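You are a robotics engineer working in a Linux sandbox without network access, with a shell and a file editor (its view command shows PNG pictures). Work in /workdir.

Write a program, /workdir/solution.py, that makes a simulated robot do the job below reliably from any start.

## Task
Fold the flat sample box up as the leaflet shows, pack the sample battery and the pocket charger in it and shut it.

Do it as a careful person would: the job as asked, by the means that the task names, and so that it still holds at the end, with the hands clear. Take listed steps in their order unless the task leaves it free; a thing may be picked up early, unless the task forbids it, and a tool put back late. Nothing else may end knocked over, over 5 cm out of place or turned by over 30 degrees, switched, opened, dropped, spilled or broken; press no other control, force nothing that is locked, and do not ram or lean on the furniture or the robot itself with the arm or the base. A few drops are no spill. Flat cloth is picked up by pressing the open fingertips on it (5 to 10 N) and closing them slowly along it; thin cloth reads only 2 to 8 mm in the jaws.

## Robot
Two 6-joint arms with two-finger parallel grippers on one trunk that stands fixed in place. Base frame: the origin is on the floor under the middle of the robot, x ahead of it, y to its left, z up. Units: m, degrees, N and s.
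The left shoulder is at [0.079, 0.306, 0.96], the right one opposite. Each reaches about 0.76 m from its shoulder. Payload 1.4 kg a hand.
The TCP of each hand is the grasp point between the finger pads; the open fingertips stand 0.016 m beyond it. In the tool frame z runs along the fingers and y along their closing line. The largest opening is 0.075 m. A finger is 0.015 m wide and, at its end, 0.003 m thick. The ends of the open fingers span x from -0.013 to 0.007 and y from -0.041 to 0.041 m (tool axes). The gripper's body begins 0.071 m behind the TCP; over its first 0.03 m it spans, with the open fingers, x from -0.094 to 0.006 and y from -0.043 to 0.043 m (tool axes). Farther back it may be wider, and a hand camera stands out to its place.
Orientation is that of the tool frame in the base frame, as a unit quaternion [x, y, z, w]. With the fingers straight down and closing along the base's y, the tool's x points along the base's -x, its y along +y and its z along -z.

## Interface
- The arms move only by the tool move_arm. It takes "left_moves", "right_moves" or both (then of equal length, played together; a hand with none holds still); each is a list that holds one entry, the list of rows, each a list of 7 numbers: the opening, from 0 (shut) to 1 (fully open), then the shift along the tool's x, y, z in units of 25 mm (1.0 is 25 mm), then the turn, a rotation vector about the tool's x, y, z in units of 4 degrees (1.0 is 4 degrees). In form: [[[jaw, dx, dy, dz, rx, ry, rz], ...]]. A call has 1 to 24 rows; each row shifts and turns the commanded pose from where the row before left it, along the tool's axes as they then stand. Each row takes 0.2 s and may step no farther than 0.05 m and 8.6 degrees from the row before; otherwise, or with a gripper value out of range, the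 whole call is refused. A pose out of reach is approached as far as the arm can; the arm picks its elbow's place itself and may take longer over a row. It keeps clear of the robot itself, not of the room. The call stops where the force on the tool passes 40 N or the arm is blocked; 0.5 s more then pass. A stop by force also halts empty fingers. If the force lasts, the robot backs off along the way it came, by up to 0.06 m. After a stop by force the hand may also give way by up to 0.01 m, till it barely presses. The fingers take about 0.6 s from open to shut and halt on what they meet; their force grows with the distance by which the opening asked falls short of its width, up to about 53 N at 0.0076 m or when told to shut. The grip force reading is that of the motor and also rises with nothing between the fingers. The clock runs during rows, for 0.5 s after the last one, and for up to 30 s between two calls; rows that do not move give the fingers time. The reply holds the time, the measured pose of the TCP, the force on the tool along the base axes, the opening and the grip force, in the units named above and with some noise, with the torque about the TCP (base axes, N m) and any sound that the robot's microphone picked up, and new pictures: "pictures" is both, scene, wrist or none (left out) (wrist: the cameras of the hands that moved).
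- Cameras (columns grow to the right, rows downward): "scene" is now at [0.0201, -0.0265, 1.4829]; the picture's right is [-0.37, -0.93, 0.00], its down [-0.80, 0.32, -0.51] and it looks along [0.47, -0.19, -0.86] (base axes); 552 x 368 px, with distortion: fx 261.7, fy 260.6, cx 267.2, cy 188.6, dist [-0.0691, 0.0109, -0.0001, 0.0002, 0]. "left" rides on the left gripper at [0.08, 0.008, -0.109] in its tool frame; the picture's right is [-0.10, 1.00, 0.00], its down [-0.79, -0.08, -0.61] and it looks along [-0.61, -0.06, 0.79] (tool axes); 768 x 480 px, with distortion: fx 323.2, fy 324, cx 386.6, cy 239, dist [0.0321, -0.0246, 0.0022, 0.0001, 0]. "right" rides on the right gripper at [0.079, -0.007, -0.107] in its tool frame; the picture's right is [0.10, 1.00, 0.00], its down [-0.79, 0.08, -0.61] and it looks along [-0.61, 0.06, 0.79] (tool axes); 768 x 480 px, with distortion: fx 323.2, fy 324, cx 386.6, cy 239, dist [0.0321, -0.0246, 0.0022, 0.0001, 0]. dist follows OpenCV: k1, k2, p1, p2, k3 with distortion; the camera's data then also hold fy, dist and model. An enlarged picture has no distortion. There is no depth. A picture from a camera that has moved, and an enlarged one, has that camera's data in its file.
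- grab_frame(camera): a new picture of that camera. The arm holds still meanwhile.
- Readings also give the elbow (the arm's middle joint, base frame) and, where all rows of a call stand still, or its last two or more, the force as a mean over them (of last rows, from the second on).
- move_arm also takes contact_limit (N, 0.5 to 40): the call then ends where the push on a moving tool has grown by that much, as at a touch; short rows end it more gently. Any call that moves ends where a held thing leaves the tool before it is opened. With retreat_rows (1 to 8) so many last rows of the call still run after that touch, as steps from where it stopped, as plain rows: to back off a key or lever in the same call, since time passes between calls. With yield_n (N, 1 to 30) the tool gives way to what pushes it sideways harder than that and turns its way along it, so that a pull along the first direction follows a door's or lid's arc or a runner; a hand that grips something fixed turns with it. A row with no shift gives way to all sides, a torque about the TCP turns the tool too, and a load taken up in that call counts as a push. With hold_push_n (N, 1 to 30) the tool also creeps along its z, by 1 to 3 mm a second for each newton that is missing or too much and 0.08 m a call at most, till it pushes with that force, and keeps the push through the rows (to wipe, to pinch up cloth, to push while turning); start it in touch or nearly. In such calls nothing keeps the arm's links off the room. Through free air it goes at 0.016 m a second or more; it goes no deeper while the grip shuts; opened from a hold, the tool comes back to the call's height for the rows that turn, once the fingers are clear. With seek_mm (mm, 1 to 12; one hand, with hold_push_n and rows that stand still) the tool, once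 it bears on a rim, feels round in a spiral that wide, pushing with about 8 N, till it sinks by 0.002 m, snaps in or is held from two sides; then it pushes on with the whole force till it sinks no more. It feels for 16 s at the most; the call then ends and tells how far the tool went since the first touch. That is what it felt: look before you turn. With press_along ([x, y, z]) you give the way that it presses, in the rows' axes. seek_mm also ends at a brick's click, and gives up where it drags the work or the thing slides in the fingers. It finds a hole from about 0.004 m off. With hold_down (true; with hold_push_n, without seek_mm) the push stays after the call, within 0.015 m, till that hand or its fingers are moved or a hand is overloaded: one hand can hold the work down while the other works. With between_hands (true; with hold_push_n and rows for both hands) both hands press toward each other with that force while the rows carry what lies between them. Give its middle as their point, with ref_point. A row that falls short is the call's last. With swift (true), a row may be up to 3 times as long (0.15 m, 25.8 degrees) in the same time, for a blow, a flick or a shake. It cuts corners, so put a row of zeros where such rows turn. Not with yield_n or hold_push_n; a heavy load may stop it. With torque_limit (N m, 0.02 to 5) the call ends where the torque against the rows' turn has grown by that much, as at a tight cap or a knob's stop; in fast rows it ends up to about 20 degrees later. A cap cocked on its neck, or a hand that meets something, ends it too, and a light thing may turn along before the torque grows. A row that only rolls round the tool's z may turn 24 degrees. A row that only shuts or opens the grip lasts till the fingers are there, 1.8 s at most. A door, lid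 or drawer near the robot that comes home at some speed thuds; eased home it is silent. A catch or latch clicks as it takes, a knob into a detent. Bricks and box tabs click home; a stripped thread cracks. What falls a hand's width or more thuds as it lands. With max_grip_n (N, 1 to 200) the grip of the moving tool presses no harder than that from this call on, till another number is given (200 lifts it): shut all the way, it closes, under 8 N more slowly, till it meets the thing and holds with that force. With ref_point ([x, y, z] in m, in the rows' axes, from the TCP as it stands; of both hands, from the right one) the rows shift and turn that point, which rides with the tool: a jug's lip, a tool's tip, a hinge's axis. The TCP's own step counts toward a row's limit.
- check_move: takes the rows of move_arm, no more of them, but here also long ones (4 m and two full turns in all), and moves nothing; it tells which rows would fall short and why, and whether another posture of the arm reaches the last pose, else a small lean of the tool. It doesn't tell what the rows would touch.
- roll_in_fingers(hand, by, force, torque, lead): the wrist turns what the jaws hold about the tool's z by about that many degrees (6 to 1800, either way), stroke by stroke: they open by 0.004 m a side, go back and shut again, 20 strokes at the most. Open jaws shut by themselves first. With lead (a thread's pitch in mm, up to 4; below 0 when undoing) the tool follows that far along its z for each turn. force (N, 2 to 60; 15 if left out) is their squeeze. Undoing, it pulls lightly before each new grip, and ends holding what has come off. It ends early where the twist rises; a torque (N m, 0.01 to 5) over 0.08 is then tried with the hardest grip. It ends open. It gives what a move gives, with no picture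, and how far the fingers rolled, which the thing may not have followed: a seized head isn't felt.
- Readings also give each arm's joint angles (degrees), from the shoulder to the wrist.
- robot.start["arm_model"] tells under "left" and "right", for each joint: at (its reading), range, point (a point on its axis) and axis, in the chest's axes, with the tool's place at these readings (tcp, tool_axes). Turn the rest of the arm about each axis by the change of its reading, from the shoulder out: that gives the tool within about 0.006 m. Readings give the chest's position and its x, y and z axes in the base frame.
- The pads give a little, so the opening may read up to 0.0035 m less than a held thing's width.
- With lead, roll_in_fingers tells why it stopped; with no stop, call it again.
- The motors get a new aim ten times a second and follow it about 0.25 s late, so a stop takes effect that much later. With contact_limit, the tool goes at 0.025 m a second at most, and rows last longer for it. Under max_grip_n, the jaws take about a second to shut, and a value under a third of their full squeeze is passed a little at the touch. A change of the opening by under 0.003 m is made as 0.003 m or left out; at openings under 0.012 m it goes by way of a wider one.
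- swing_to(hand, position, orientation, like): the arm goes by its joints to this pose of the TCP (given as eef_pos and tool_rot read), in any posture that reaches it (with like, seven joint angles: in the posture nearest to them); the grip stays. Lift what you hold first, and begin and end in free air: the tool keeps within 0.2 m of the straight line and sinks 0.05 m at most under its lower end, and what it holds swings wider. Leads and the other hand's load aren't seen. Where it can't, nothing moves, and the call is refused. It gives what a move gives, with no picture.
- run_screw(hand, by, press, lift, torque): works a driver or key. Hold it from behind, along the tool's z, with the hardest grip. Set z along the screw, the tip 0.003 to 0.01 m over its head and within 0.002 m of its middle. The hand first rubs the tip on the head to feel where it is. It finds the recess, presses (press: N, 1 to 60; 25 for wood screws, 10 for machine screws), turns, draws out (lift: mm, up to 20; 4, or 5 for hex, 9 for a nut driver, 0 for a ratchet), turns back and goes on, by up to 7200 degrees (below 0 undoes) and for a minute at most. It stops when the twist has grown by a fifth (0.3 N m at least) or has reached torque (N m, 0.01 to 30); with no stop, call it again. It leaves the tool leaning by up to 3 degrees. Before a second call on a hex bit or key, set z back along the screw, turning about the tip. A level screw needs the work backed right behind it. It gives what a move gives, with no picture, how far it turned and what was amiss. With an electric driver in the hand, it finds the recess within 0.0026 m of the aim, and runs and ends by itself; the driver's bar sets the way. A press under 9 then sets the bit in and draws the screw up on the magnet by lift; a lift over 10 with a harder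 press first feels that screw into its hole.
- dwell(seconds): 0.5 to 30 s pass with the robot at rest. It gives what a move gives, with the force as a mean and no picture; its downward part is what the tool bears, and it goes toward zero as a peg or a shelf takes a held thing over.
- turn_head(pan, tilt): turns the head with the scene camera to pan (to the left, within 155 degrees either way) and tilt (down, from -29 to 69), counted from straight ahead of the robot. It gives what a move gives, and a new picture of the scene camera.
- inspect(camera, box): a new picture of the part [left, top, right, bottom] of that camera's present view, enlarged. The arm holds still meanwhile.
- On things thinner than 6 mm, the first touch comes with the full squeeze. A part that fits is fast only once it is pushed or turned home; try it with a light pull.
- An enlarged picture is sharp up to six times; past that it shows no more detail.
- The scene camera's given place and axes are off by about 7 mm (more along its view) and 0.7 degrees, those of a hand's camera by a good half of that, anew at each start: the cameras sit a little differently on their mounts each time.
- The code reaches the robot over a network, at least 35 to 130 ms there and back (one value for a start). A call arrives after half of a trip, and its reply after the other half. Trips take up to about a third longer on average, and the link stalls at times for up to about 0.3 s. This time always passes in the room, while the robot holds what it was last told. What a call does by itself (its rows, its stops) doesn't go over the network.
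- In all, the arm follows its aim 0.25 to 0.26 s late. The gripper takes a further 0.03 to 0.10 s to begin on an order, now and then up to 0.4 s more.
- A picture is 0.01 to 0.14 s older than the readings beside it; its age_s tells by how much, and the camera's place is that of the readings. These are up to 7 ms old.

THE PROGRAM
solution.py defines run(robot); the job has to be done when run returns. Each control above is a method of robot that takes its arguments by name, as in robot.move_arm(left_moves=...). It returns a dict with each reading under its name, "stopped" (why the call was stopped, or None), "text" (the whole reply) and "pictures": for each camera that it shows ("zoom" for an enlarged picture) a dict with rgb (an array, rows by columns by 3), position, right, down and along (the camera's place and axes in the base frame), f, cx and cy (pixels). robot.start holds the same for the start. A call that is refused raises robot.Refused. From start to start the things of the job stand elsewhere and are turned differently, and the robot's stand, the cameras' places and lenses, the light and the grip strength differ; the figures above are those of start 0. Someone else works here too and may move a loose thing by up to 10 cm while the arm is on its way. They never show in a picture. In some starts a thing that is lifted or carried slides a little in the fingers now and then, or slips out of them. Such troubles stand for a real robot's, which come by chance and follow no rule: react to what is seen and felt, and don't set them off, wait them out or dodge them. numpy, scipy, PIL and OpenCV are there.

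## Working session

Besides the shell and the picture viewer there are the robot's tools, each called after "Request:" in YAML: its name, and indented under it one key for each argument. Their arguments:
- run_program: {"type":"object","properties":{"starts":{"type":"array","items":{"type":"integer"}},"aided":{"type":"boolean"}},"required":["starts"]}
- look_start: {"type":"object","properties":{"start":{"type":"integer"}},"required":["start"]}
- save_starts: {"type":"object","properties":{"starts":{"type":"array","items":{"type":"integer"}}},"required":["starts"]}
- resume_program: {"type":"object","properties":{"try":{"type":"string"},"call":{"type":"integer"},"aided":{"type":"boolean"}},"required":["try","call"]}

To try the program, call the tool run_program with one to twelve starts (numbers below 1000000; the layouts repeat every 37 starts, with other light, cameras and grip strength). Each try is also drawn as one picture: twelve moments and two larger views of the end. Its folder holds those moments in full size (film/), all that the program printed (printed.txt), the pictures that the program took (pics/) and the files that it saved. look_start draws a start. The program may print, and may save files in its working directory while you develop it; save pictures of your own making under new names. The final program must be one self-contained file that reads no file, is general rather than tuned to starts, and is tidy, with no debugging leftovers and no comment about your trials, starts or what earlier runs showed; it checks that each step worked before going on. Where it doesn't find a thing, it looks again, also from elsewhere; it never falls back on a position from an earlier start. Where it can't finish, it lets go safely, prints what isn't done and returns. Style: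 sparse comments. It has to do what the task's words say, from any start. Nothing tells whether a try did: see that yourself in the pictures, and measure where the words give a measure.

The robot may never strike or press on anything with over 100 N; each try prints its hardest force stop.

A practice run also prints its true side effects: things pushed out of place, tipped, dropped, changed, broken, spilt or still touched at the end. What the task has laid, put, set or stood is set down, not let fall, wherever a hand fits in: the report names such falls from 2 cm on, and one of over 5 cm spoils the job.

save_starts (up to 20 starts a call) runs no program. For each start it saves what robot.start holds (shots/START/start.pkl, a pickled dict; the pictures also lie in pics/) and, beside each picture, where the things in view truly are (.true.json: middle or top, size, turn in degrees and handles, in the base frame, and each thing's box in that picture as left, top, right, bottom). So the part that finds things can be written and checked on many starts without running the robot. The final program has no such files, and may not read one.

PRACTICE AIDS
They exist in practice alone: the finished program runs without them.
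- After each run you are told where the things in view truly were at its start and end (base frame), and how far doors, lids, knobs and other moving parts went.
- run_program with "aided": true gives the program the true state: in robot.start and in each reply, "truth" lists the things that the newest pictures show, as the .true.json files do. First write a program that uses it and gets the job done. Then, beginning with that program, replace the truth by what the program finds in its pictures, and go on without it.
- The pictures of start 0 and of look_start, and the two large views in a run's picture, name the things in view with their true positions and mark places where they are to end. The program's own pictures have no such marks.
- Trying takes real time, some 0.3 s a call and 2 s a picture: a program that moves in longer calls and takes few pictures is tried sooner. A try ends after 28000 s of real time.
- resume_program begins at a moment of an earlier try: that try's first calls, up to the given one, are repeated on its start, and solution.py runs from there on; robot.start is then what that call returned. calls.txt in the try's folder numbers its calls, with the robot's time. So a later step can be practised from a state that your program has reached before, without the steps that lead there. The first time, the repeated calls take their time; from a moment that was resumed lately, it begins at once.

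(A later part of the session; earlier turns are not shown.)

Request:
run_program:
  starts: [37,39,3,4,42,6,7,8,12,13,14,15]
  aided: true

```text
start 37: the program ran to its end; ended at 1165 s after 474 calls; force stops 0; side effects: none; picture: runs/067_start37/film.png
truly, at the start (base frame, m): flat sample box middle [0.532, -0.199, 0.741], turned 30.0 degrees; sample battery middle [0.548, 0.247, 0.748], turned -120.0 degrees; flat sample box inside top [0.531, -0.197, 0.743], turned 30.0 degrees; pocket charger middle [0.454, -0.44, 0.749], turned -175.0 degrees; flat sample box left front ear middle [0.478, -0.336, 0.741], turned to -0.0 degrees (shut 90.0, open 0.0); flat sample box left side middle [0.431, -0.256, 0.741], turned to -0.0 degrees (shut 90.0, open 0.0); flat sample box lid flap middle [0.397, 0.038, 0.741], turned to -0.0 degrees (shut 90.0, open 0.0)
truly, at the end (base frame, m): flat sample box middle [0.404, -0.061, 0.741], turned -3.0 degrees; sample battery middle [0.37, -0.052, 0.751], turned -2.0 degrees; flat sample box wall top middle [0.401, -0.124, 0.8], turned to 82.8 degrees (shut 90.0, open 0.0)
truly, parts that move: flat sample box left front ear turns from 90 (shut) to 0 (open) degrees: -0 at the start, -1.6 to 149 on the way, 89.6 at the end; flat sample box left side turns from 90 (shut) to 0 (open) degrees: -0 at the start, -1.5 to 134.8 on the way, 89.3 at the end; flat sample box lid flap turns from 90 (shut) to 0 (open) degrees: -0 at the start, -18.5 to 113.3 on the way, 87.4 at the end; flat sample box left back ear turns from 90 (shut) to 0 (open) degrees: 0 at the start, -1.6 to 149.8 on the way, 89.4 at the end; flat sample box wall top turns from 90 (shut) to 0 (open) degrees: -0 at the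 start, -0 to 98 on the way, 82.8 at the end; flat sample box front wall turns from 90 (shut) to 0 (open) degrees: -0 at the start, -0 to 90.8 on the way, 89.6 at the end; flat sample box inner wall turns from 90 (shut) to 0 (open) degrees: -0 at the start, -0 to 98 on the way, 96.9 at the end; flat sample box lid turns from 90 (shut) to 0 (open) degrees: -0 at the start, -0 to 91.9 on the way, 91.9 at the end
The box is folded, packed and shut.
END box 0.404 -0.061 -3 err(4,16,0.3) S+~90 S-~90 FE+~90 FE-~90 fr~90 top=83 in~98 BE+~92 BE-~88 bk~88 lid~92 flap~69 W+~91 W-~89 474 calls

start 39: the program ran to its end; ended at 1064 s after 433 calls; force stops 0; side effects: none; picture: runs/067_start39/film.png
truly, at the start (base frame, m): flat sample box middle [0.42, 0.002, 0.741], turned -169.0 degrees; sample battery middle [0.42, 0.459, 0.748], turned -46.0 degrees; flat sample box inside top [0.42, 0.001, 0.743], turned -169.0 degrees; pocket charger middle [0.31, -0.4, 0.749], turned -129.0 degrees; flat sample box right front ear middle [0.288, 0.071, 0.741], turned to -0.0 degrees (shut 90.0, open 0.0); flat sample box inner wall middle [0.388, 0.159, 0.741], turned to -0.0 degrees (shut 90.0, open 0.0); flat sample box wall top middle [0.395, 0.128, 0.741], turned to -0.0 degrees (shut 90.0, open 0.0); flat sample box front wall middle [0.401, 0.096, 0.741], turned to -0.0 degrees (shut 90.0, open 0.0); flat sample box right side middle [0.306, -0.02, 0.741], turned to -0.0 degrees (shut 90.0, open 0.0); flat sample box left front ear middle [0.515, 0.116, 0.741], turned to -0.0 degrees (shut 90.0, open 0.0); flat sample box lid flap middle [0.473, -0.264, 0.741], turned to -0.0 degrees (shut 90.0, open 0.0); flat sample box right back ear middle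 [0.325, -0.111, 0.741], turned to 0.0 degrees (shut 90.0, open 0.0); flat sample box left side middle [0.533, 0.025, 0.741], turned to -0.0 degrees (shut 90.0, open 0.0); flat sample box back wall middle [0.439, -0.092, 0.741], turned to -0.0 degrees (shut 90.0, open 0.0); flat sample box right lid wing middle [0.356, -0.204, 0.741], turned to 0.0 degrees (shut 90.0, open 0.0); flat sample box lid middle [0.456, -0.18, 0.741], turned to -0.0 degrees (shut 90.0, open 0.0)
truly, at the end (base frame, m): flat sample box middle [0.419, -0.008, 0.741], turned -178.0 degrees; sample battery middle [0.384, -0.013, 0.751], turned -178.0 degrees
truly, parts that move: flat sample box right front ear turns from 90 (shut) to 0 (open) degrees: -0 at the start, -4.1 to 150.8 on the way, 89.6 at the end; flat sample box inner wall turns from 90 (shut) to 0 (open) degrees: -0 at the start, -0 to 110.5 on the way, 97.6 at the end; flat sample box wall top turns from 90 (shut) to 0 (open) degrees: -0 at the start, -0 to 94.3 on the way, 82.7 at the end; flat sample box front wall turns from 90 (shut) to 0 (open) degrees: -0 at the start, -0 to 91.2 on the way, 89.6 at the end; flat sample box right side turns from 90 (shut) to 0 (open) degrees: -0 at the start, -0 to 136.7 on the way, 89.7 at the end; flat sample box left front ear turns from 90 (shut) to 0 (open) degrees: -0 at the start, -1.9 to 151.6 on the way, 89.6 at the end; flat sample box lid flap turns from 90 (shut) to 0 (open) degrees: -0 at the start, -16.3 to 113.4 on the way, 86.8 at the end; flat sample box right back ear turns from 90 (shut) to 0 (open) degrees: 0 at the start, -4.1 to 150.9 on the way, 89.5 at the end
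The box is folded, packed and shut.
END box 0.419 0.008 -2 err(-3,8,0.7) S+~90 S-~90 FE+~90 FE-~90 fr~90 top~81 in~98 BE+~91 BE-~93 bk~87 lid~93 flap~105 W+~89 W-~93 433 calls

start 3: the program ran to its end; ended at 1014 s after 405 calls; force stops 0; side effects: none; picture: runs/067_start3/film.png
truly, at the start (base frame, m): flat sample box middle [0.373, -0.08, 0.741], turned -1.0 degrees; sample battery middle [0.371, 0.278, 0.748], turned -133.0 degrees; flat sample box inside top [0.373, -0.078, 0.743], turned -1.0 degrees; pocket charger middle [0.439, -0.416, 0.749], turned 152.0 degrees; flat sample box left back ear middle [0.26, 0.015, 0.741], turned to 0.0 degrees (shut 90.0, open 0.0); flat sample box left lid wing middle [0.274, 0.111, 0.741], turned to 0.0 degrees (shut 90.0, open 0.0); flat sample box back wall middle [0.375, 0.016, 0.741], turned to -0.0 degrees (shut 90.0, open 0.0); flat sample box left side middle [0.258, -0.078, 0.741], turned to -0.0 degrees (shut 90.0, open 0.0); flat sample box lid middle [0.377, 0.106, 0.741], turned to -0.0 degrees (shut 90.0, open 0.0); flat sample box inner wall middle [0.37, -0.24, 0.741], turned to -0.0 degrees (shut 90.0, open 0.0); flat sample box wall top middle [0.371, -0.208, 0.741], turned to -0.0 degrees (shut 90.0, open 0.0); flat sample box lid flap middle [0.379, 0.192, 0.741], turned to -0.0 degrees (shut 90.0, open 0.0); flat sample box front wall middle [0.372, -0.176, 0.741], turned to -0.0 degrees (shut 90.0, open 0.0); flat sample box left front ear middle [0.256, -0.17, 0.741], turned to -0.0 degrees (shut 90.0, open 0.0); flat sample box right lid wing middle [0.48, 0.108, 0.741], turned to 0.0 degrees (shut 90.0, open 0.0); flat sample box right back ear middle [0.491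, 0.011, 0.741], turned to 0.0 degrees (shut 90.0, open 0.0)
truly, at the end (base frame, m): sample battery middle [0.382, -0.036, 0.751], turned 180.0 degrees; flat sample box wall top middle [0.415, -0.105, 0.8], turned to 84.0 degrees (shut 90.0, open 0.0)
truly, parts that move: flat sample box left back ear turns from 90 (shut) to 0 (open) degrees: 0 at the start, -4.2 to 151.2 on the way, 89.5 at the end; flat sample box left lid wing turns from 90 (shut) to 0 (open) degrees: 0 at the start, 0 to 150.3 on the way, 89.2 at the end; flat sample box back wall turns from 90 (shut) to 0 (open) degrees: -0 at the start, -0.1 to 90.4 on the way, 87.8 at the end; flat sample box left side turns from 90 (shut) to 0 (open) degrees: -0 at the start, -0 to 136.6 on the way, 90 at the end; flat sample box lid turns from 90 (shut) to 0 (open) degrees: -0 at the start, -0 to 92.1 on the way, 92.1 at the end; flat sample box inner wall turns from 90 (shut) to 0 (open) degrees: -0 at the start, -0 to 96.5 on the way, 96.3 at the end; flat sample box wall top turns from 90 (shut) to 0 (open) degrees: -0 at the start, -0.1 to 96.4 on the way, 84 at the end; flat sample box lid flap turns from 90 (shut) to 0 (open) degrees: -0 at the start, -14.9 to 109.3 on the way, 86.7 at the end
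The box is folded, packed and shut.
END box 0.416 -0.041 -2 err(6,-5,-0.3) S+~90 S-~90 FE+~90 FE-=90 fr~90 top=84 in~98 BE+~81 BE-~92 bk~88 lid~93 flap~75 W+~90 W-~93 405 calls

start 4: the program ran to its end; ended at 1383 s after 646 calls; force stops 1, the hardest at 40 N; side effects: none; picture: runs/067_start4/film.png
truly, at the start (base frame, m): flat sample box middle [0.418, -0.02, 0.741], turned 13.0 degrees; sample battery middle [0.515, 0.367, 0.748], turned -46.0 degrees; flat sample box inside top [0.418, -0.018, 0.743], turned 13.0 degrees; pocket charger middle [0.6, -0.266, 0.749], turned 122.0 degrees; flat sample box lid flap middle [0.354, 0.245, 0.741], turned to -0.0 degrees (shut 90.0, open 0.0); flat sample box lid middle [0.374, 0.161, 0.741], turned to -0.0 degrees (shut 90.0, open 0.0); flat sample box left lid wing middle [0.273, 0.14, 0.741], turned to 0.0 degrees (shut 90.0, open 0.0); flat sample box left front ear middle [0.327, -0.137, 0.741], turned to -0.0 degrees (shut 90.0, open 0.0); flat sample box inner wall middle [0.455, -0.176, 0.741], turned to -0.0 degrees (shut 90.0, open 0.0); flat sample box right lid wing middle [0.474, 0.188, 0.741], turned to 0.0 degrees (shut 90.0, open 0.0); flat sample box wall top middle [0.448, -0.145, 0.741], turned to -0.0 degrees (shut 90.0, open 0.0)
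truly, at the end (base frame, m): flat sample box middle [0.411, -0.053, 0.741], turned 1.0 degrees; sample battery middle [0.374, -0.05, 0.751], turned -177.0 degrees; flat sample box inside top [0.411, -0.051, 0.743], turned 1.0 degrees; pocket charger middle [0.445, -0.042, 0.752], turned -177.0 degrees; flat sample box lid flap middle [0.407, 0.165, 0.856], turned to 60.9 degrees (shut 90.0, open 0.0); flat sample box left lid wing middle [0.326, 0.107, 0.814], turned to 89.6 degrees (shut 90.0, open 0.0); flat sample box lid middle [0.408, 0.119, 0.795], turned to 19.4 degrees (shut 90.0, open 0.0); flat sample box wall top middle [0.412, -0.117, 0.8], turned to 81.8 degrees (shut 90.0, open 0.0)
truly, parts that move: flat sample box lid flap turns from 90 (shut) to 0 (open) degrees: -0 at the start, -16.3 to 104.3 on the way, 60.9 at the end; flat sample box lid turns from 90 (shut) to 0 (open) degrees: -0 at the start, -0.1 to 43.2 on the way, 19.4 at the end; flat sample box left lid wing turns from 90 (shut) to 0 (open) degrees: 0 at the start, 0 to 150.8 on the way, 89.6 at the end; flat sample box left front ear turns from 90 (shut) to 0 (open) degrees: -0 at the start, -3.4 to 150.9 on the way, 89.6 at the end; flat sample box inner wall turns from 90 (shut) to 0 (open) degrees: -0 at the start, -0 to 97.6 on the way, 97.4 at the end; flat sample box right lid wing turns from 90 (shut) to 0 (open) degrees: 0 at the start, 0 to 150 on the way, 89 at the end; flat sample box wall top turns from 90 (shut) to 0 (open) degrees: -0 at the start, -0.1 to 96.6 on the way, 81.8 at the end; flat sample box back wall turns from 90 (shut) to 0 (open) degrees: -0 at the start, -0.2 to 73.4 on the way, 17.1 at the end
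Hitch: a pose is out of reach
Hitch: the battery has moved
Hitch: stopped in row 1 (left hand): the held thing left the tool; the commanded pose is now the measured one
Hitch: the charger has moved
Hitch: stopped in row 2 (left hand): the arm was blocked; the commanded pose is now the measured one
Hitch: the charger has moved
Hitch: the charger has moved
Not done: packing the charger, tucking the flap in, shutting the lid.
END box 0.411 -0.053 1 err(-10,10,1.6) S+~90 S-~90 FE+~90 FE-=90 fr~90 top=82 in~98 BE+~81 BE-~84 bk~29 lid=19(est 12) flap=61 W+~88 W-=90 646 calls

start 42: the program ran to its end; ended at 1108 s after 445 calls; force stops 0; side effects: none; picture: runs/067_start42/film.png
truly, at the start (base frame, m): flat sample box middle [0.386, -0.048, 0.741], turned 0.0 degrees; sample battery middle [0.291, 0.3, 0.748], turned 130.0 degrees; flat sample box inside top [0.386, -0.047, 0.743], turned 0.0 degrees; pocket charger middle [0.467, -0.303, 0.749], turned -81.0 degrees; flat sample box left lid wing middle [0.282, 0.141, 0.741], turned to 0.0 degrees (shut 90.0, open 0.0); flat sample box left back ear middle [0.27, 0.044, 0.741], turned to 0.0 degrees (shut 90.0, open 0.0); flat sample box lid middle [0.386, 0.138, 0.741], turned to -0.0 degrees (shut 90.0, open 0.0); flat sample box back wall middle [0.386, 0.047, 0.741], turned to -0.0 degrees (shut 90.0, open 0.0); flat sample box left side middle [0.27, -0.049, 0.741], turned to -0.0 degrees (shut 90.0, open 0.0); flat sample box lid flap middle [0.386, 0.224, 0.741], turned to -0.0 degrees (shut 90.0, open 0.0); flat sample box right lid wing middle [0.489, 0.141, 0.741], turned to 0.0 degrees (shut 90.0, open 0.0); flat sample box right back ear middle [0.501, 0.044, 0.741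], turned to 0.0 degrees (shut 90.0, open 0.0); flat sample box left front ear middle [0.271, -0.141, 0.741], turned to -0.0 degrees (shut 90.0, open 0.0); flat sample box inner wall middle [0.386, -0.208, 0.741], turned to -0.0 degrees (shut 90.0, open 0.0); flat sample box front wall middle [0.386, -0.144, 0.741], turned to -0.0 degrees (shut 90.0, open 0.0); flat sample box right side middle [0.502, -0.048, 0.741], turned to -0.0 degrees (shut 90.0, open 0.0)
truly, at the end (base frame, m): flat sample box middle [0.421, -0.049, 0.741], turned 0.0 degrees; sample battery middle [0.386, -0.044, 0.751], turned 0.0 degrees
truly, parts that move: flat sample box left lid wing turns from 90 (shut) to 0 (open) degrees: 0 at the start, 0 to 150.6 on the way, 89.3 at the end; flat sample box left back ear turns from 90 (shut) to 0 (open) degrees: 0 at the start, -11.7 to 151.2 on the way, 89.5 at the end; flat sample box lid turns from 90 (shut) to 0 (open) degrees: -0 at the start, -0 to 92 on the way, 92 at the end; flat sample box back wall turns from 90 (shut) to 0 (open) degrees: -0 at the start, -0 to 90.4 on the way, 87.8 at the end; flat sample box left side turns from 90 (shut) to 0 (open) degrees: -0 at the start, -0 to 140.4 on the way, 90.5 at the end; flat sample box lid flap turns from 90 (shut) to 0 (open) degrees: -0 at the start, -15.4 to 115.3 on the way, 87.7 at the end; flat sample box right lid wing turns from 90 (shut) to 0 (open) degrees: 0 at the start, 0 to 151.8 on the way, 89.7 at the end; flat sample box right back ear turns from 90 (shut) to 0 (open) degrees: 0 at the start, -2.6 to 150.7 on the way, 89.4 at the end
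The box is folded, packed and shut.
END box 0.421 -0.049 0 err(13,2,0.2) S+~90 S-~90 FE+~90 FE-=90 fr~90 top~81 in~98 BE+~93 BE-~93 bk~90 lid~91 flap~64 W+~90 W-~92 445 calls

start 6: the program ran to its end; ended at 1183 s after 480 calls; force stops 0; side effects: none; picture: runs/067_start6/film.png
truly, at the start (base frame, m): flat sample box middle [0.488, -0.009, 0.741], turned -170.0 degrees; sample battery middle [0.393, 0.303, 0.748], turned -175.0 degrees; flat sample box inside top [0.488, -0.01, 0.743], turned -170.0 degrees; pocket charger middle [0.435, -0.411, 0.749], turned -16.0 degrees; flat sample box right lid wing middle [0.419, -0.213, 0.741], turned to 0.0 degrees (shut 90.0, open 0.0); flat sample box right back ear middle [0.39, -0.12, 0.741], turned to 0.0 degrees (shut 90.0, open 0.0); flat sample box right front ear middle [0.358, 0.063, 0.741], turned to -0.0 degrees (shut 90.0, open 0.0); flat sample box inner wall middle [0.46, 0.149, 0.741], turned to -0.0 degrees (shut 90.0, open 0.0); flat sample box right side middle [0.374, -0.029, 0.741], turned to -0.0 degrees (shut 90.0, open 0.0); flat sample box wall top middle [0.466, 0.118, 0.741], turned to -0.0 degrees (shut 90.0, open 0.0); flat sample box front wall middle [0.472, 0.086, 0.741], turned to -0.0 degrees (shut 90.0, open 0.0); flat sample box lid middle [0.52, -0.192, 0.741], turned to -0.0 degrees (shut 90.0, open 0.0); flat sample box back wall middle [0.505, -0.103, 0.741], turned to -0.0 degrees (shut 90.0, open 0.0); flat sample box lid flap middle [0.535, -0.277, 0.741], turned to -0.0 degrees (shut 90.0, open 0.0); flat sample box left lid wing middle [0.623, -0.177, 0.741], turned to 0.0 degrees (shut 90.0, open 0.0); flat sample box left front ear middle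 [0.586, 0.102, 0.741], turned to -0.0 degrees (shut 90.0, open 0.0)
truly, at the end (base frame, m): flat sample box middle [0.416, 0.04, 0.741], turned 178.0 degrees; sample battery middle [0.38, 0.036, 0.751], turned 178.0 degrees; flat sample box wall top middle [0.418, 0.104, 0.8], turned to 82.2 degrees (shut 90.0, open 0.0)
truly, parts that move: flat sample box right lid wing turns from 90 (shut) to 0 (open) degrees: 0 at the start, 0 to 151.3 on the way, 89.6 at the end; flat sample box right back ear turns from 90 (shut) to 0 (open) degrees: 0 at the start, -2.4 to 150.8 on the way, 89.4 at the end; flat sample box right front ear turns from 90 (shut) to 0 (open) degrees: -0 at the start, -2.5 to 151.8 on the way, 89.6 at the end; flat sample box inner wall turns from 90 (shut) to 0 (open) degrees: -0 at the start, -0 to 102.2 on the way, 98.1 at the end; flat sample box right side turns from 90 (shut) to 0 (open) degrees: -0 at the start, -0 to 135.2 on the way, 89.3 at the end; flat sample box wall top turns from 90 (shut) to 0 (open) degrees: -0 at the start, -0.1 to 96.8 on the way, 82.2 at the end; flat sample box front wall turns from 90 (shut) to 0 (open) degrees: -0 at the start, -0 to 91.3 on the way, 89.6 at the end; flat sample box lid turns from 90 (shut) to 0 (open) degrees: -0 at the start, -0 to 91.9 on the way, 91.9 at the end
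The box is folded, packed and shut.
END box 0.416 -0.040 2 err(-12,-8,-0.7) S+~90 S-~90 FE+~90 FE-=90 fr~90 top=82 in~98 BE+~88 BE-~93 bk~87 lid~93 flap~75 W+~88 W-~92 480 calls

start 7: the program ran to its end; ended at 1099 s after 446 calls; force stops 0; side effects: none; picture: runs/067_start7/film.png
truly, at the start (base frame, m): flat sample box middle [0.476, -0.158, 0.741], turned 18.0 degrees; sample battery middle [0.533, 0.313, 0.748], turned 27.0 degrees; flat sample box inside top [0.476, -0.157, 0.743], turned 18.0 degrees; pocket charger middle [0.429, -0.445, 0.749], turned -9.0 degrees; flat sample box left back ear middle [0.338, -0.105, 0.741], turned to 0.0 degrees (shut 90.0, open 0.0); flat sample box left side middle [0.366, -0.194, 0.741], turned to -0.0 degrees (shut 90.0, open 0.0); flat sample box left front ear middle [0.395, -0.282, 0.741], turned to -0.0 degrees (shut 90.0, open 0.0); flat sample box left lid wing middle [0.32, -0.01, 0.741], turned to 0.0 degrees (shut 90.0, open 0.0); flat sample box back wall middle [0.447, -0.067, 0.741], turned to -0.0 degrees (shut 90.0, open 0.0); flat sample box lid middle [0.419, 0.019, 0.741], turned to -0.0 degrees (shut 90.0, open 0.0); flat sample box front wall middle [0.506, -0.249, 0.741], turned to -0.0 degrees (shut 90.0, open 0.0); flat sample box wall top middle [0.516, -0.28, 0.741], turned to -0.0 degrees (shut 90.0, open 0.0); flat sample box inner wall middle [0.525, -0.311, 0.741], turned to -0.0 degrees (shut 90.0, open 0.0); flat sample box lid flap middle [0.393, 0.101, 0.741], turned to -0.0 degrees (shut 90.0, open 0.0); flat sample box right back ear middle [0.558, -0.035, 0.741], turned to 0.0 degrees (shut 90.0, open 0.0); flat sample box right side middle [0.586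, -0.123, 0.741], turned to -0.0 degrees (shut 90.0, open 0.0)
truly, at the end (base frame, m): sample battery middle [0.354, -0.056, 0.751], turned -1.0 degrees; flat sample box wall top middle [0.391, -0.125, 0.8], turned to 85.2 degrees (shut 90.0, open 0.0)
truly, parts that move: flat sample box left back ear turns from 90 (shut) to 0 (open) degrees: 0 at the start, -3.7 to 150.7 on the way, 89.4 at the end; flat sample box left side turns from 90 (shut) to 0 (open) degrees: -0 at the start, -0 to 135.8 on the way, 89.4 at the end; flat sample box left front ear turns from 90 (shut) to 0 (open) degrees: -0 at the start, -3.7 to 151 on the way, 89.6 at the end; flat sample box left lid wing turns from 90 (shut) to 0 (open) degrees: 0 at the start, 0 to 151 on the way, 89.4 at the end; flat sample box back wall turns from 90 (shut) to 0 (open) degrees: -0 at the start, -0.1 to 90.4 on the way, 87.9 at the end; flat sample box lid turns from 90 (shut) to 0 (open) degrees: -0 at the start, -0 to 93 on the way, 93 at the end; flat sample box front wall turns from 90 (shut) to 0 (open) degrees: -0 at the start, -0 to 91.1 on the way, 89.6 at the end; flat sample box wall top turns from 90 (shut) to 0 (open) degrees: -0 at the start, -0.1 to 94.2 on the way, 85.2 at the end
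The box is folded, packed and shut.
END box 0.393 -0.062 -1 err(11,15,-0.5) S+~90 S-~90 FE+~90 FE-=90 fr~90 top=85(est 81) in~98 BE+~92 BE-~81 bk~90 lid~91 flap~64 W+~91 W-~93 446 calls

start 8: the program ran to its end; ended at 1203 s after 496 calls; force stops 0; side effects: none; picture: runs/067_start8/film.png
truly, at the start (base frame, m): flat sample box middle [0.402, -0.079, 0.741], turned 153.0 degrees; sample battery middle [0.294, 0.304, 0.748], turned 36.0 degrees; flat sample box inside top [0.401, -0.08, 0.743], turned 153.0 degrees; pocket charger middle [0.379, -0.41, 0.749], turned -65.0 degrees; flat sample box right front ear middle [0.342, 0.057, 0.741], turned to -0.0 degrees (shut 90.0, open 0.0); flat sample box right side middle [0.299, -0.026, 0.741], turned to -0.0 degrees (shut 90.0, open 0.0); flat sample box lid middle [0.316, -0.244, 0.741], turned to -0.0 degrees (shut 90.0, open 0.0); flat sample box wall top middle [0.461, 0.035, 0.741], turned to -0.0 degrees (shut 90.0, open 0.0); flat sample box front wall middle [0.446, 0.006, 0.741], turned to -0.0 degrees (shut 90.0, open 0.0); flat sample box inner wall middle [0.475, 0.064, 0.741], turned to -0.0 degrees (shut 90.0, open 0.0); flat sample box back wall middle [0.358, -0.164, 0.741], turned to -0.0 degrees (shut 90.0, open 0.0); flat sample box lid flap middle [0.277, -0.321, 0.741], turned to -0.0 degrees (shut 90.0, open 0.0); flat sample box right lid wing middle [0.223, -0.2, 0.741], turned to 0.0 degrees (shut 90.0, open 0.0); flat sample box left lid wing middle [0.407, -0.294, 0.741], turned to 0.0 degrees (shut 90.0, open 0.0); flat sample box right back ear middle [0.257, -0.108, 0.741], turned to 0.0 degrees (shut 90.0, open 0.0); flat sample box left back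 ear middle [0.462, -0.214, 0.741], turned to 0.0 degrees (shut 90.0, open 0.0)
truly, at the end (base frame, m): flat sample box middle [0.419, 0.005, 0.741], turned -179.0 degrees; sample battery middle [0.385, 0.001, 0.751], turned 1.0 degrees
truly, parts that move: flat sample box right front ear turns from 90 (shut) to 0 (open) degrees: -0 at the start, -9.7 to 151.1 on the way, 89.6 at the end; flat sample box right side turns from 90 (shut) to 0 (open) degrees: -0 at the start, -0 to 139.5 on the way, 89.3 at the end; flat sample box lid turns from 90 (shut) to 0 (open) degrees: -0 at the start, -0 to 92.1 on the way, 92.1 at the end; flat sample box wall top turns from 90 (shut) to 0 (open) degrees: -0 at the start, -0.1 to 96.8 on the way, 86.3 at the end; flat sample box front wall turns from 90 (shut) to 0 (open) degrees: -0 at the start, -0 to 91.6 on the way, 89.5 at the end; flat sample box inner wall turns from 90 (shut) to 0 (open) degrees: -0 at the start, -0 to 93.1 on the way, 93 at the end; flat sample box back wall turns from 90 (shut) to 0 (open) degrees: -0 at the start, -0.9 to 90.4 on the way, 87.8 at the end; flat sample box lid flap turns from 90 (shut) to 0 (open) degrees: -0 at the start, -15.9 to 116.9 on the way, 87.6 at the end
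The box is folded, packed and shut.
END box 0.419 -0.005 -1 err(-0,11,0.4) S+~90 S-~90 FE+~90 FE-~90 fr~90 top~81 in~98 BE+~84 BE-~88 bk~87 lid~92 flap~78 W+~91 W-~91 496 calls

start 12: the program ran to its end; ended at 1126 s after 452 calls; force stops 0; side effects: none; picture: runs/067_start12/film.png
truly, at the start (base frame, m): flat sample box middle [0.411, 0.025, 0.741], turned -22.0 degrees; sample battery middle [0.464, 0.4, 0.748], turned 93.0 degrees; flat sample box inside top [0.412, 0.027, 0.743], turned -22.0 degrees; pocket charger middle [0.379, -0.251, 0.749], turned 23.0 degrees; flat sample box left back ear middle [0.338, 0.154, 0.741], turned to 0.0 degrees (shut 90.0, open 0.0); flat sample box left lid wing middle [0.386, 0.239, 0.741], turned to 0.0 degrees (shut 90.0, open 0.0); flat sample box back wall middle [0.447, 0.114, 0.741], turned to -0.0 degrees (shut 90.0, open 0.0); flat sample box left side middle [0.304, 0.068, 0.741], turned to -0.0 degrees (shut 90.0, open 0.0); flat sample box lid middle [0.48, 0.198, 0.741], turned to -0.0 degrees (shut 90.0, open 0.0); flat sample box left front ear middle [0.27, -0.018, 0.741], turned to -0.0 degrees (shut 90.0, open 0.0); flat sample box wall top middle [0.364, -0.094, 0.741], turned to -0.0 degrees (shut 90.0, open 0.0); flat sample box inner wall middle [0.352, -0.123, 0.741], turned to -0.0 degrees (shut 90.0, open 0.0); flat sample box front wall middle [0.376, -0.064, 0.741], turned to -0.0 degrees (shut 90.0, open 0.0); flat sample box lid flap middle [0.512, 0.278, 0.741], turned to -0.0 degrees (shut 90.0, open 0.0); flat sample box right lid wing middle [0.577, 0.163, 0.741], turned to 0.0 degrees (shut 90.0, open 0.0); flat sample box right back ear middle [0.553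, 0.068, 0.741], turned to 0.0 degrees (shut 90.0, open 0.0)
truly, at the end (base frame, m): sample battery middle [0.355, -0.046, 0.751], turned 179.0 degrees; flat sample box wall top middle [0.391, -0.118, 0.8], turned to 85.6 degrees (shut 90.0, open 0.0)
truly, parts that move: flat sample box left back ear turns from 90 (shut) to 0 (open) degrees: 0 at the start, -5.1 to 151.5 on the way, 89.5 at the end; flat sample box left lid wing turns from 90 (shut) to 0 (open) degrees: 0 at the start, 0 to 150.7 on the way, 89.2 at the end; flat sample box back wall turns from 90 (shut) to 0 (open) degrees: -0 at the start, -1 to 90.4 on the way, 87.8 at the end; flat sample box left side turns from 90 (shut) to 0 (open) degrees: -0 at the start, -0 to 137 on the way, 89.8 at the end; flat sample box lid turns from 90 (shut) to 0 (open) degrees: -0 at the start, -0 to 92.2 on the way, 92.2 at the end; flat sample box left front ear turns from 90 (shut) to 0 (open) degrees: -0 at the start, -5.1 to 150.3 on the way, 89.6 at the end; flat sample box wall top turns from 90 (shut) to 0 (open) degrees: -0 at the start, -0.1 to 97.3 on the way, 85.6 at the end; flat sample box inner wall turns from 90 (shut) to 0 (open) degrees: -0 at the start, -0 to 93.7 on the way, 93.6 at the end
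The box is folded, packed and shut.
END box 0.392 -0.054 0 err(12,9,0.4) S+~90 S-~90 FE+~90 FE-=90 fr~90 top=86(est 81) in~98 BE+~88 BE-~93 bk~90 lid~91 flap~64 W+~90 W-~92 452 calls

start 13: the program ran to its end; ended at 1180 s after 491 calls; force stops 0; side effects: none; picture: runs/067_start13/film.png
truly, at the start (base frame, m): flat sample box middle [0.362, -0.061, 0.741], turned 8.0 degrees; sample battery middle [0.445, 0.313, 0.748], turned -149.0 degrees; flat sample box inside top [0.362, -0.06, 0.743], turned 8.0 degrees; pocket charger middle [0.402, -0.354, 0.749], turned -152.0 degrees; flat sample box wall top middle [0.381, -0.188, 0.741], turned to -0.0 degrees (shut 90.0, open 0.0); flat sample box front wall middle [0.376, -0.156, 0.741], turned to -0.0 degrees (shut 90.0, open 0.0); flat sample box inner wall middle [0.386, -0.22, 0.741], turned to -0.0 degrees (shut 90.0, open 0.0); flat sample box left front ear middle [0.262, -0.17, 0.741], turned to -0.0 degrees (shut 90.0, open 0.0); flat sample box lid middle [0.335, 0.123, 0.741], turned to -0.0 degrees (shut 90.0, open 0.0); flat sample box left lid wing middle [0.233, 0.111, 0.741], turned to 0.0 degrees (shut 90.0, open 0.0); flat sample box back wall middle [0.349, 0.033, 0.741], turned to -0.0 degrees (shut 90.0, open 0.0); flat sample box lid flap middle [0.323, 0.208, 0.741], turned to -0.0 degrees (shut 90.0, open 0.0); flat sample box left side middle [0.248, -0.078, 0.741], turned to -0.0 degrees (shut 90.0, open 0.0); flat sample box right front ear middle [0.49, -0.136, 0.741], turned to -0.0 degrees (shut 90.0, open 0.0); flat sample box left back ear middle [0.235, 0.013, 0.741], turned to 0.0 degrees (shut 90.0, open 0.0); flat sample box right lid wing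 middle [0.437, 0.141, 0.741], turned to 0.0 degrees (shut 90.0, open 0.0)
truly, at the end (base frame, m): sample battery middle [0.37, -0.039, 0.751], turned -179.0 degrees; pocket charger middle [0.441, -0.03, 0.752], turned 2.0 degrees; flat sample box wall top middle [0.405, -0.104, 0.8], turned to 82.0 degrees (shut 90.0, open 0.0); flat sample box front wall middle [0.405, -0.108, 0.771], turned to 89.6 degrees (shut 90.0, open 0.0)
truly, parts that move: flat sample box wall top turns from 90 (shut) to 0 (open) degrees: -0 at the start, -0 to 96.9 on the way, 82 at the end; flat sample box front wall turns from 90 (shut) to 0 (open) degrees: -0 at the start, -0 to 91.1 on the way, 89.6 at the end; flat sample box inner wall turns from 90 (shut) to 0 (open) degrees: -0 at the start, -0 to 97.6 on the way, 97.5 at the end; flat sample box left front ear turns from 90 (shut) to 0 (open) degrees: -0 at the start, -2.5 to 151.4 on the way, 89.6 at the end; flat sample box lid turns from 90 (shut) to 0 (open) degrees: -0 at the start, -0 to 91.9 on the way, 91.9 at the end; flat sample box left lid wing turns from 90 (shut) to 0 (open) degrees: 0 at the start, 0 to 150.2 on the way, 89.1 at the end; flat sample box back wall turns from 90 (shut) to 0 (open) degrees: -0 at the start, -0.9 to 90.4 on the way, 87.8 at the end; flat sample box lid flap turns from 90 (shut) to 0 (open) degrees: -0 at the start, -16.4 to 109.9 on the way, 87.7 at the end
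The box is folded, packed and shut.
END box 0.405 -0.041 0 err(-4,-9,-0.2) S+~90 S-~90 FE+~90 FE-=90 fr=90 top=82 in~98 BE+~81 BE-~91 bk~86 lid~94 flap~82 W+~91 W-~93 491 calls

start 14: the program ran to its end; ended at 1308 s after 562 calls; force stops 0; side effects: none; picture: runs/067_start14/film.png
truly, at the start (base frame, m): flat sample box middle [0.519, -0.069, 0.741], turned 21.0 degrees; sample battery middle [0.531, 0.257, 0.748], turned -15.0 degrees; flat sample box inside top [0.518, -0.067, 0.743], turned 21.0 degrees; pocket charger middle [0.487, -0.346, 0.749], turned -147.0 degrees; flat sample box left lid wing middle [0.354, 0.071, 0.741], turned to 0.0 degrees (shut 90.0, open 0.0); flat sample box lid flap middle [0.421, 0.186, 0.741], turned to -0.0 degrees (shut 90.0, open 0.0); flat sample box lid middle [0.452, 0.105, 0.741], turned to -0.0 degrees (shut 90.0, open 0.0); flat sample box left back ear middle [0.378, -0.023, 0.741], turned to 0.0 degrees (shut 90.0, open 0.0); flat sample box back wall middle [0.484, 0.021, 0.741], turned to -0.0 degrees (shut 90.0, open 0.0); flat sample box right lid wing middle [0.547, 0.145, 0.741], turned to 0.0 degrees (shut 90.0, open 0.0); flat sample box left side middle [0.411, -0.11, 0.741], turned to -0.0 degrees (shut 90.0, open 0.0); flat sample box right back ear middle [0.593, 0.059, 0.741], turned to 0.0 degrees (shut 90.0, open 0.0); flat sample box left front ear middle [0.444, -0.196, 0.741], turned to -0.0 degrees (shut 90.0, open 0.0); flat sample box right side middle [0.627, -0.027, 0.741], turned to -0.0 degrees (shut 90.0, open 0.0); flat sample box front wall middle [0.553, -0.158, 0.741], turned to -0.0 degrees (shut 90.0, open 0.0); flat sample box wall top middle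 [0.565, -0.188, 0.741], turned to -0.0 degrees (shut 90.0, open 0.0)
truly, at the end (base frame, m): sample battery middle [0.375, -0.032, 0.751], turned 178.0 degrees; flat sample box wall top middle [0.411, -0.099, 0.8], turned to 83.7 degrees (shut 90.0, open 0.0)
truly, parts that move: flat sample box left lid wing turns from 90 (shut) to 0 (open) degrees: 0 at the start, 0 to 150.3 on the way, 89 at the end; flat sample box lid flap turns from 90 (shut) to 0 (open) degrees: -0 at the start, -16 to 113.9 on the way, 87 at the end; flat sample box lid turns from 90 (shut) to 0 (open) degrees: -0 at the start, -0 to 92.8 on the way, 92.8 at the end; flat sample box left back ear turns from 90 (shut) to 0 (open) degrees: 0 at the start, -4.5 to 151.2 on the way, 89.4 at the end; flat sample box back wall turns from 90 (shut) to 0 (open) degrees: -0 at the start, -0.3 to 90.4 on the way, 87.9 at the end; flat sample box right lid wing turns from 90 (shut) to 0 (open) degrees: 0 at the start, 0 to 151.1 on the way, 89.5 at the end; flat sample box left side turns from 90 (shut) to 0 (open) degrees: -0 at the start, -0 to 136.6 on the way, 89.4 at the end; flat sample box right back ear turns from 90 (shut) to 0 (open) degrees: 0 at the start, -2.7 to 151.6 on the way, 89.5 at the end
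Hitch: the box has moved
Hitch: the box has moved
Hitch: the box has moved
Hitch: the box has moved
Hitch: the box has moved
The box is folded, packed and shut.
END box 0.413 -0.036 -1 err(-10,-12,-0.1) S+~90 S-~90 FE+~90 FE-=90 fr~90 top=84 in~98 BE+~92 BE-~92 bk~90 lid~91 flap~65 W+~90 W-~92 562 calls

start 15: the program ran to its end; ended at 1045 s after 426 calls; force stops 0; side effects: none; picture: runs/067_start15/film.png
truly, at the start (base frame, m): flat sample box middle [0.437, -0.067, 0.741], turned -24.0 degrees; sample battery middle [0.47, 0.257, 0.748], turned -19.0 degrees; flat sample box inside top [0.438, -0.066, 0.743], turned -24.0 degrees; pocket charger middle [0.494, -0.391, 0.749], turned -145.0 degrees; flat sample box left back ear middle [0.37, 0.065, 0.741], turned to 0.0 degrees (shut 90.0, open 0.0); flat sample box left lid wing middle [0.421, 0.148, 0.741], turned to 0.0 degrees (shut 90.0, open 0.0); flat sample box left front ear middle [0.294, -0.104, 0.741], turned to -0.0 degrees (shut 90.0, open 0.0); flat sample box left side middle [0.332, -0.019, 0.741], turned to -0.0 degrees (shut 90.0, open 0.0); flat sample box wall top middle [0.384, -0.184, 0.741], turned to -0.0 degrees (shut 90.0, open 0.0); flat sample box inner wall middle [0.371, -0.213, 0.741], turned to -0.0 degrees (shut 90.0, open 0.0); flat sample box front wall middle [0.397, -0.154, 0.741], turned to -0.0 degrees (shut 90.0, open 0.0); flat sample box back wall middle [0.477, 0.02, 0.741], turned to -0.0 degrees (shut 90.0, open 0.0); flat sample box lid middle [0.514, 0.102, 0.741], turned to -0.0 degrees (shut 90.0, open 0.0); flat sample box right front ear middle [0.504, -0.199, 0.741], turned to -0.0 degrees (shut 90.0, open 0.0); flat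 sample box lid flap middle [0.55, 0.181, 0.741], turned to -0.0 degrees (shut 90.0, open 0.0); flat sample box right side middle [0.542, -0.115, 0.741], turned to -0.0 degrees (shut 90.0, open 0.0)
truly, at the end (base frame, m): flat sample box middle [0.414, -0.061, 0.741], turned -10.0 degrees; sample battery middle [0.381, -0.053, 0.751], turned -9.0 degrees; flat sample box wall top middle [0.403, -0.124, 0.8], turned to 81.9 degrees (shut 90.0, open 0.0)
truly, parts that move: flat sample box left back ear turns from 90 (shut) to 0 (open) degrees: 0 at the start, -2 to 150.8 on the way, 89.4 at the end; flat sample box left lid wing turns from 90 (shut) to 0 (open) degrees: 0 at the start, 0 to 150 on the way, 88.9 at the end; flat sample box left front ear turns from 90 (shut) to 0 (open) degrees: -0 at the start, -2.1 to 152 on the way, 89.6 at the end; flat sample box left side turns from 90 (shut) to 0 (open) degrees: -0 at the start, -0 to 135 on the way, 89.4 at the end; flat sample box wall top turns from 90 (shut) to 0 (open) degrees: -0 at the start, -0 to 96.6 on the way, 81.9 at the end; flat sample box inner wall turns from 90 (shut) to 0 (open) degrees: -0 at the start, -0 to 107.5 on the way, 97.6 at the end; flat sample box front wall turns from 90 (shut) to 0 (open) degrees: -0 at the start, -0 to 91.5 on the way, 89.6 at the end; flat sample box back wall turns from 90 (shut) to 0 (open) degrees: -0 at the start, -0.2 to 90.4 on the way, 87.8 at the end
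The box is folded, packed and shut.
END box 0.414 -0.061 -10 err(2,8,0.6) S+~90 S-~90 FE+~90 FE-=90 fr~90 top=82 in~98 BE+~83 BE-~93 bk~87 lid~93 flap~105 W+~88 W-~93 426 calls
```

```bash
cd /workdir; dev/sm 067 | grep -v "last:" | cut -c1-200
```

```text
## 067_start12
## 067_start13
   [307 712s] ===== lifting the lid  AGAIN (prev 292) after box 0.410 -0.035 -23 err(-4,-9,0.1) TRAY BE+~81 BE-~91 2s
## 067_start14
   [201 425s] HITCH ('the box has moved',) approach:1080 < crease:1346 < fold_ear:1379 < act:1956 < attempt:1933
   [212 442s] ===== the far front ear  AGAIN (prev 185) after box 0.419 -0.032 0 err(-9,-16,0.6) S+~74 S-~80 1s
   [217 452s] HITCH ('the box has moved',) approach:1080 < crease:1346 < fold_ear:1379 < act:1956 < attempt:1933
   [228 470s] ===== the far front ear  AGAIN (prev 212) after box 0.419 -0.032 0 err(-9,-17,0.6) S+~74 S-~80 1s
   [233 480s] HITCH ('the box has moved',) approach:1080 < crease:1346 < fold_ear:1379 < act:1956 < attempt:1933
   [244 497s] ===== the far front ear  AGAIN (prev 228) after box 0.419 -0.032 0 err(-9,-17,0.6) S+~74 S-~80 1s
   [249 507s] HITCH ('the box has moved',) approach:1080 < crease:1346 < fold_ear:1379 < act:1956 < attempt:1933
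   [260 524s] ===== the far front ear  AGAIN (prev 244) after box 0.419 -0.032 0 err(-9,-18,0.6) S+~74 S-~80 1s
   [265 535s] HITCH ('the box has moved',) approach:1080 < crease:1346 < fold_ear:1379 < act:1956 < attempt:1933
   [276 552s] ===== the far front ear  AGAIN (prev 260) after box 0.419 -0.032 0 err(-9,-17,0.6) S+~74 S-~80 1s
## 067_start15
## 067_start3
## 067_start37
## 067_start39
## 067_start4
   [94 157s] ===== the far side  AGAIN (prev 79) after box 0.412 -0.053 -2 err(-9,5,-0.9)  1s
   [109 194s] ===== the far side  AGAIN (prev 94) after box 0.413 -0.054 -2 err(-10,6,-0.9) S+~72 1s
   [424 1038s] HITCH ('a pose is out of reach',) travel:428 < carry_in:1837 < pack:1859 < act:1956
   [440 1056s] ===== packing the battery  AGAIN (prev 374) after box 0.462 -0.001 -9 err(-9,10,0.5) TRAY BE+~81 BE-~84 bk~29 lid=20(est 12) flap=61 W+~88 W-=90 1s
   [486 1143s] HITCH ('the battery has moved',) carry_in:1823 < pack:1859 < act:1956 < attempt:1933
   [497 1156s] ===== packing the battery  AGAIN (prev 440) after box 0.461 -0.002 -9 err(-8,8,1.6) TRAY BE+~81 BE-~84 bk~29 lid=20(est 12) flap=61 W+~88 W-=90 1s
   [513 1174s] ===== packing the battery  AGAIN (prev 497) after box 0.461 -0.002 -9 err(-8,8,1.8) TRAY BE+~81 BE-~84 bk~29 lid=20(est 12) flap=61 W+~88 W-=90 0s
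   [521 1184s] STOPPED stopped in row 1 (left hand): the held thing left the tool; the commanded pose is now the measured one | t: 1184.4 left_eef_pos: [0.5034, 0.3965, 0.79
   [521 1184s] HITCH ('stopped in row 1 (left hand): the held thing left the tool; the commanded pose is now the measured one',) go:343 < travel:431 < carry_in:1837
   [532 1198s] ===== packing the battery  AGAIN (prev 513) after box 0.461 -0.002 -9 err(-8,8,1.8) TRAY BE+~81 BE-~84 bk~29 lid=20(est 12) flap=61 W+~88 W-=90 0s
   [552 1230s] HITCH ('the charger has moved',) slide_item:1671 < pack:1863 < act:1956 < attempt:1933
   [554 1232s] HITCH ('a pose is out of reach',) legs:300 < rows:310 < go:329 < let_go:471 < attempt:1937
   [557 1237s] STOPPED stopped in row 2 (right hand): the force on the tool passed its limit at 40 N (the readings are from after the stop); the commanded pose is now the me
   [557 1237s] HITCH ('stopped in row 2 (right hand): the force on the tool passed its limit at 40 N (the readings are from after the stop); the commanded pose is now the me
   [561 1242s] ===== packing the charger  AGAIN (prev 549) after box 0.461 -0.002 -9 err(-8,8,1.8) TRAY BE+~81 BE-~84 bk~29 lid=20(est 12) flap=61 W+~88 W-=90 1s
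   [574 1262s] ===== packing the charger  AGAIN (prev 561) after box 0.461 -0.002 -9 err(-8,8,1.8) TRAY BE+~81 BE-~84 bk~29 lid=20(est 12) flap=61 W+~88 W-=90 1s
   [601 1306s] find charger [ 0.698  0.086 60.   ] err(253,128,-33) z0.752 tilt0
   [602 1306s] agreement 0.84
   [602 1306s] ===== packing the charger  AGAIN (prev 574) after box 0.411 -0.053 1 err(-10,10,1.4) TRAY BE+~81 BE-~84 bk~29 lid=19(est 12) flap=61 W+~88 W-=90 0s
   [603 1306s] find charger [ 0.699  0.09  59.25 ] err(254,132,-34) z0.752 tilt0
   [605 1318s] STOPPED stopped in row 2 (left hand): the arm was blocked; the commanded pose is now the measured one | t: 1318.3 left_eef_pos: [0.6976, 0.1012, 0.8678] left_
   [605 1318s] HITCH ('stopped in row 2 (left hand): the arm was blocked; the commanded pose is now the measured one',) go:343 < travel:431 < slide_item:1669
## 067_start42
## 067_start6
## 067_start7
## 067_start8
```

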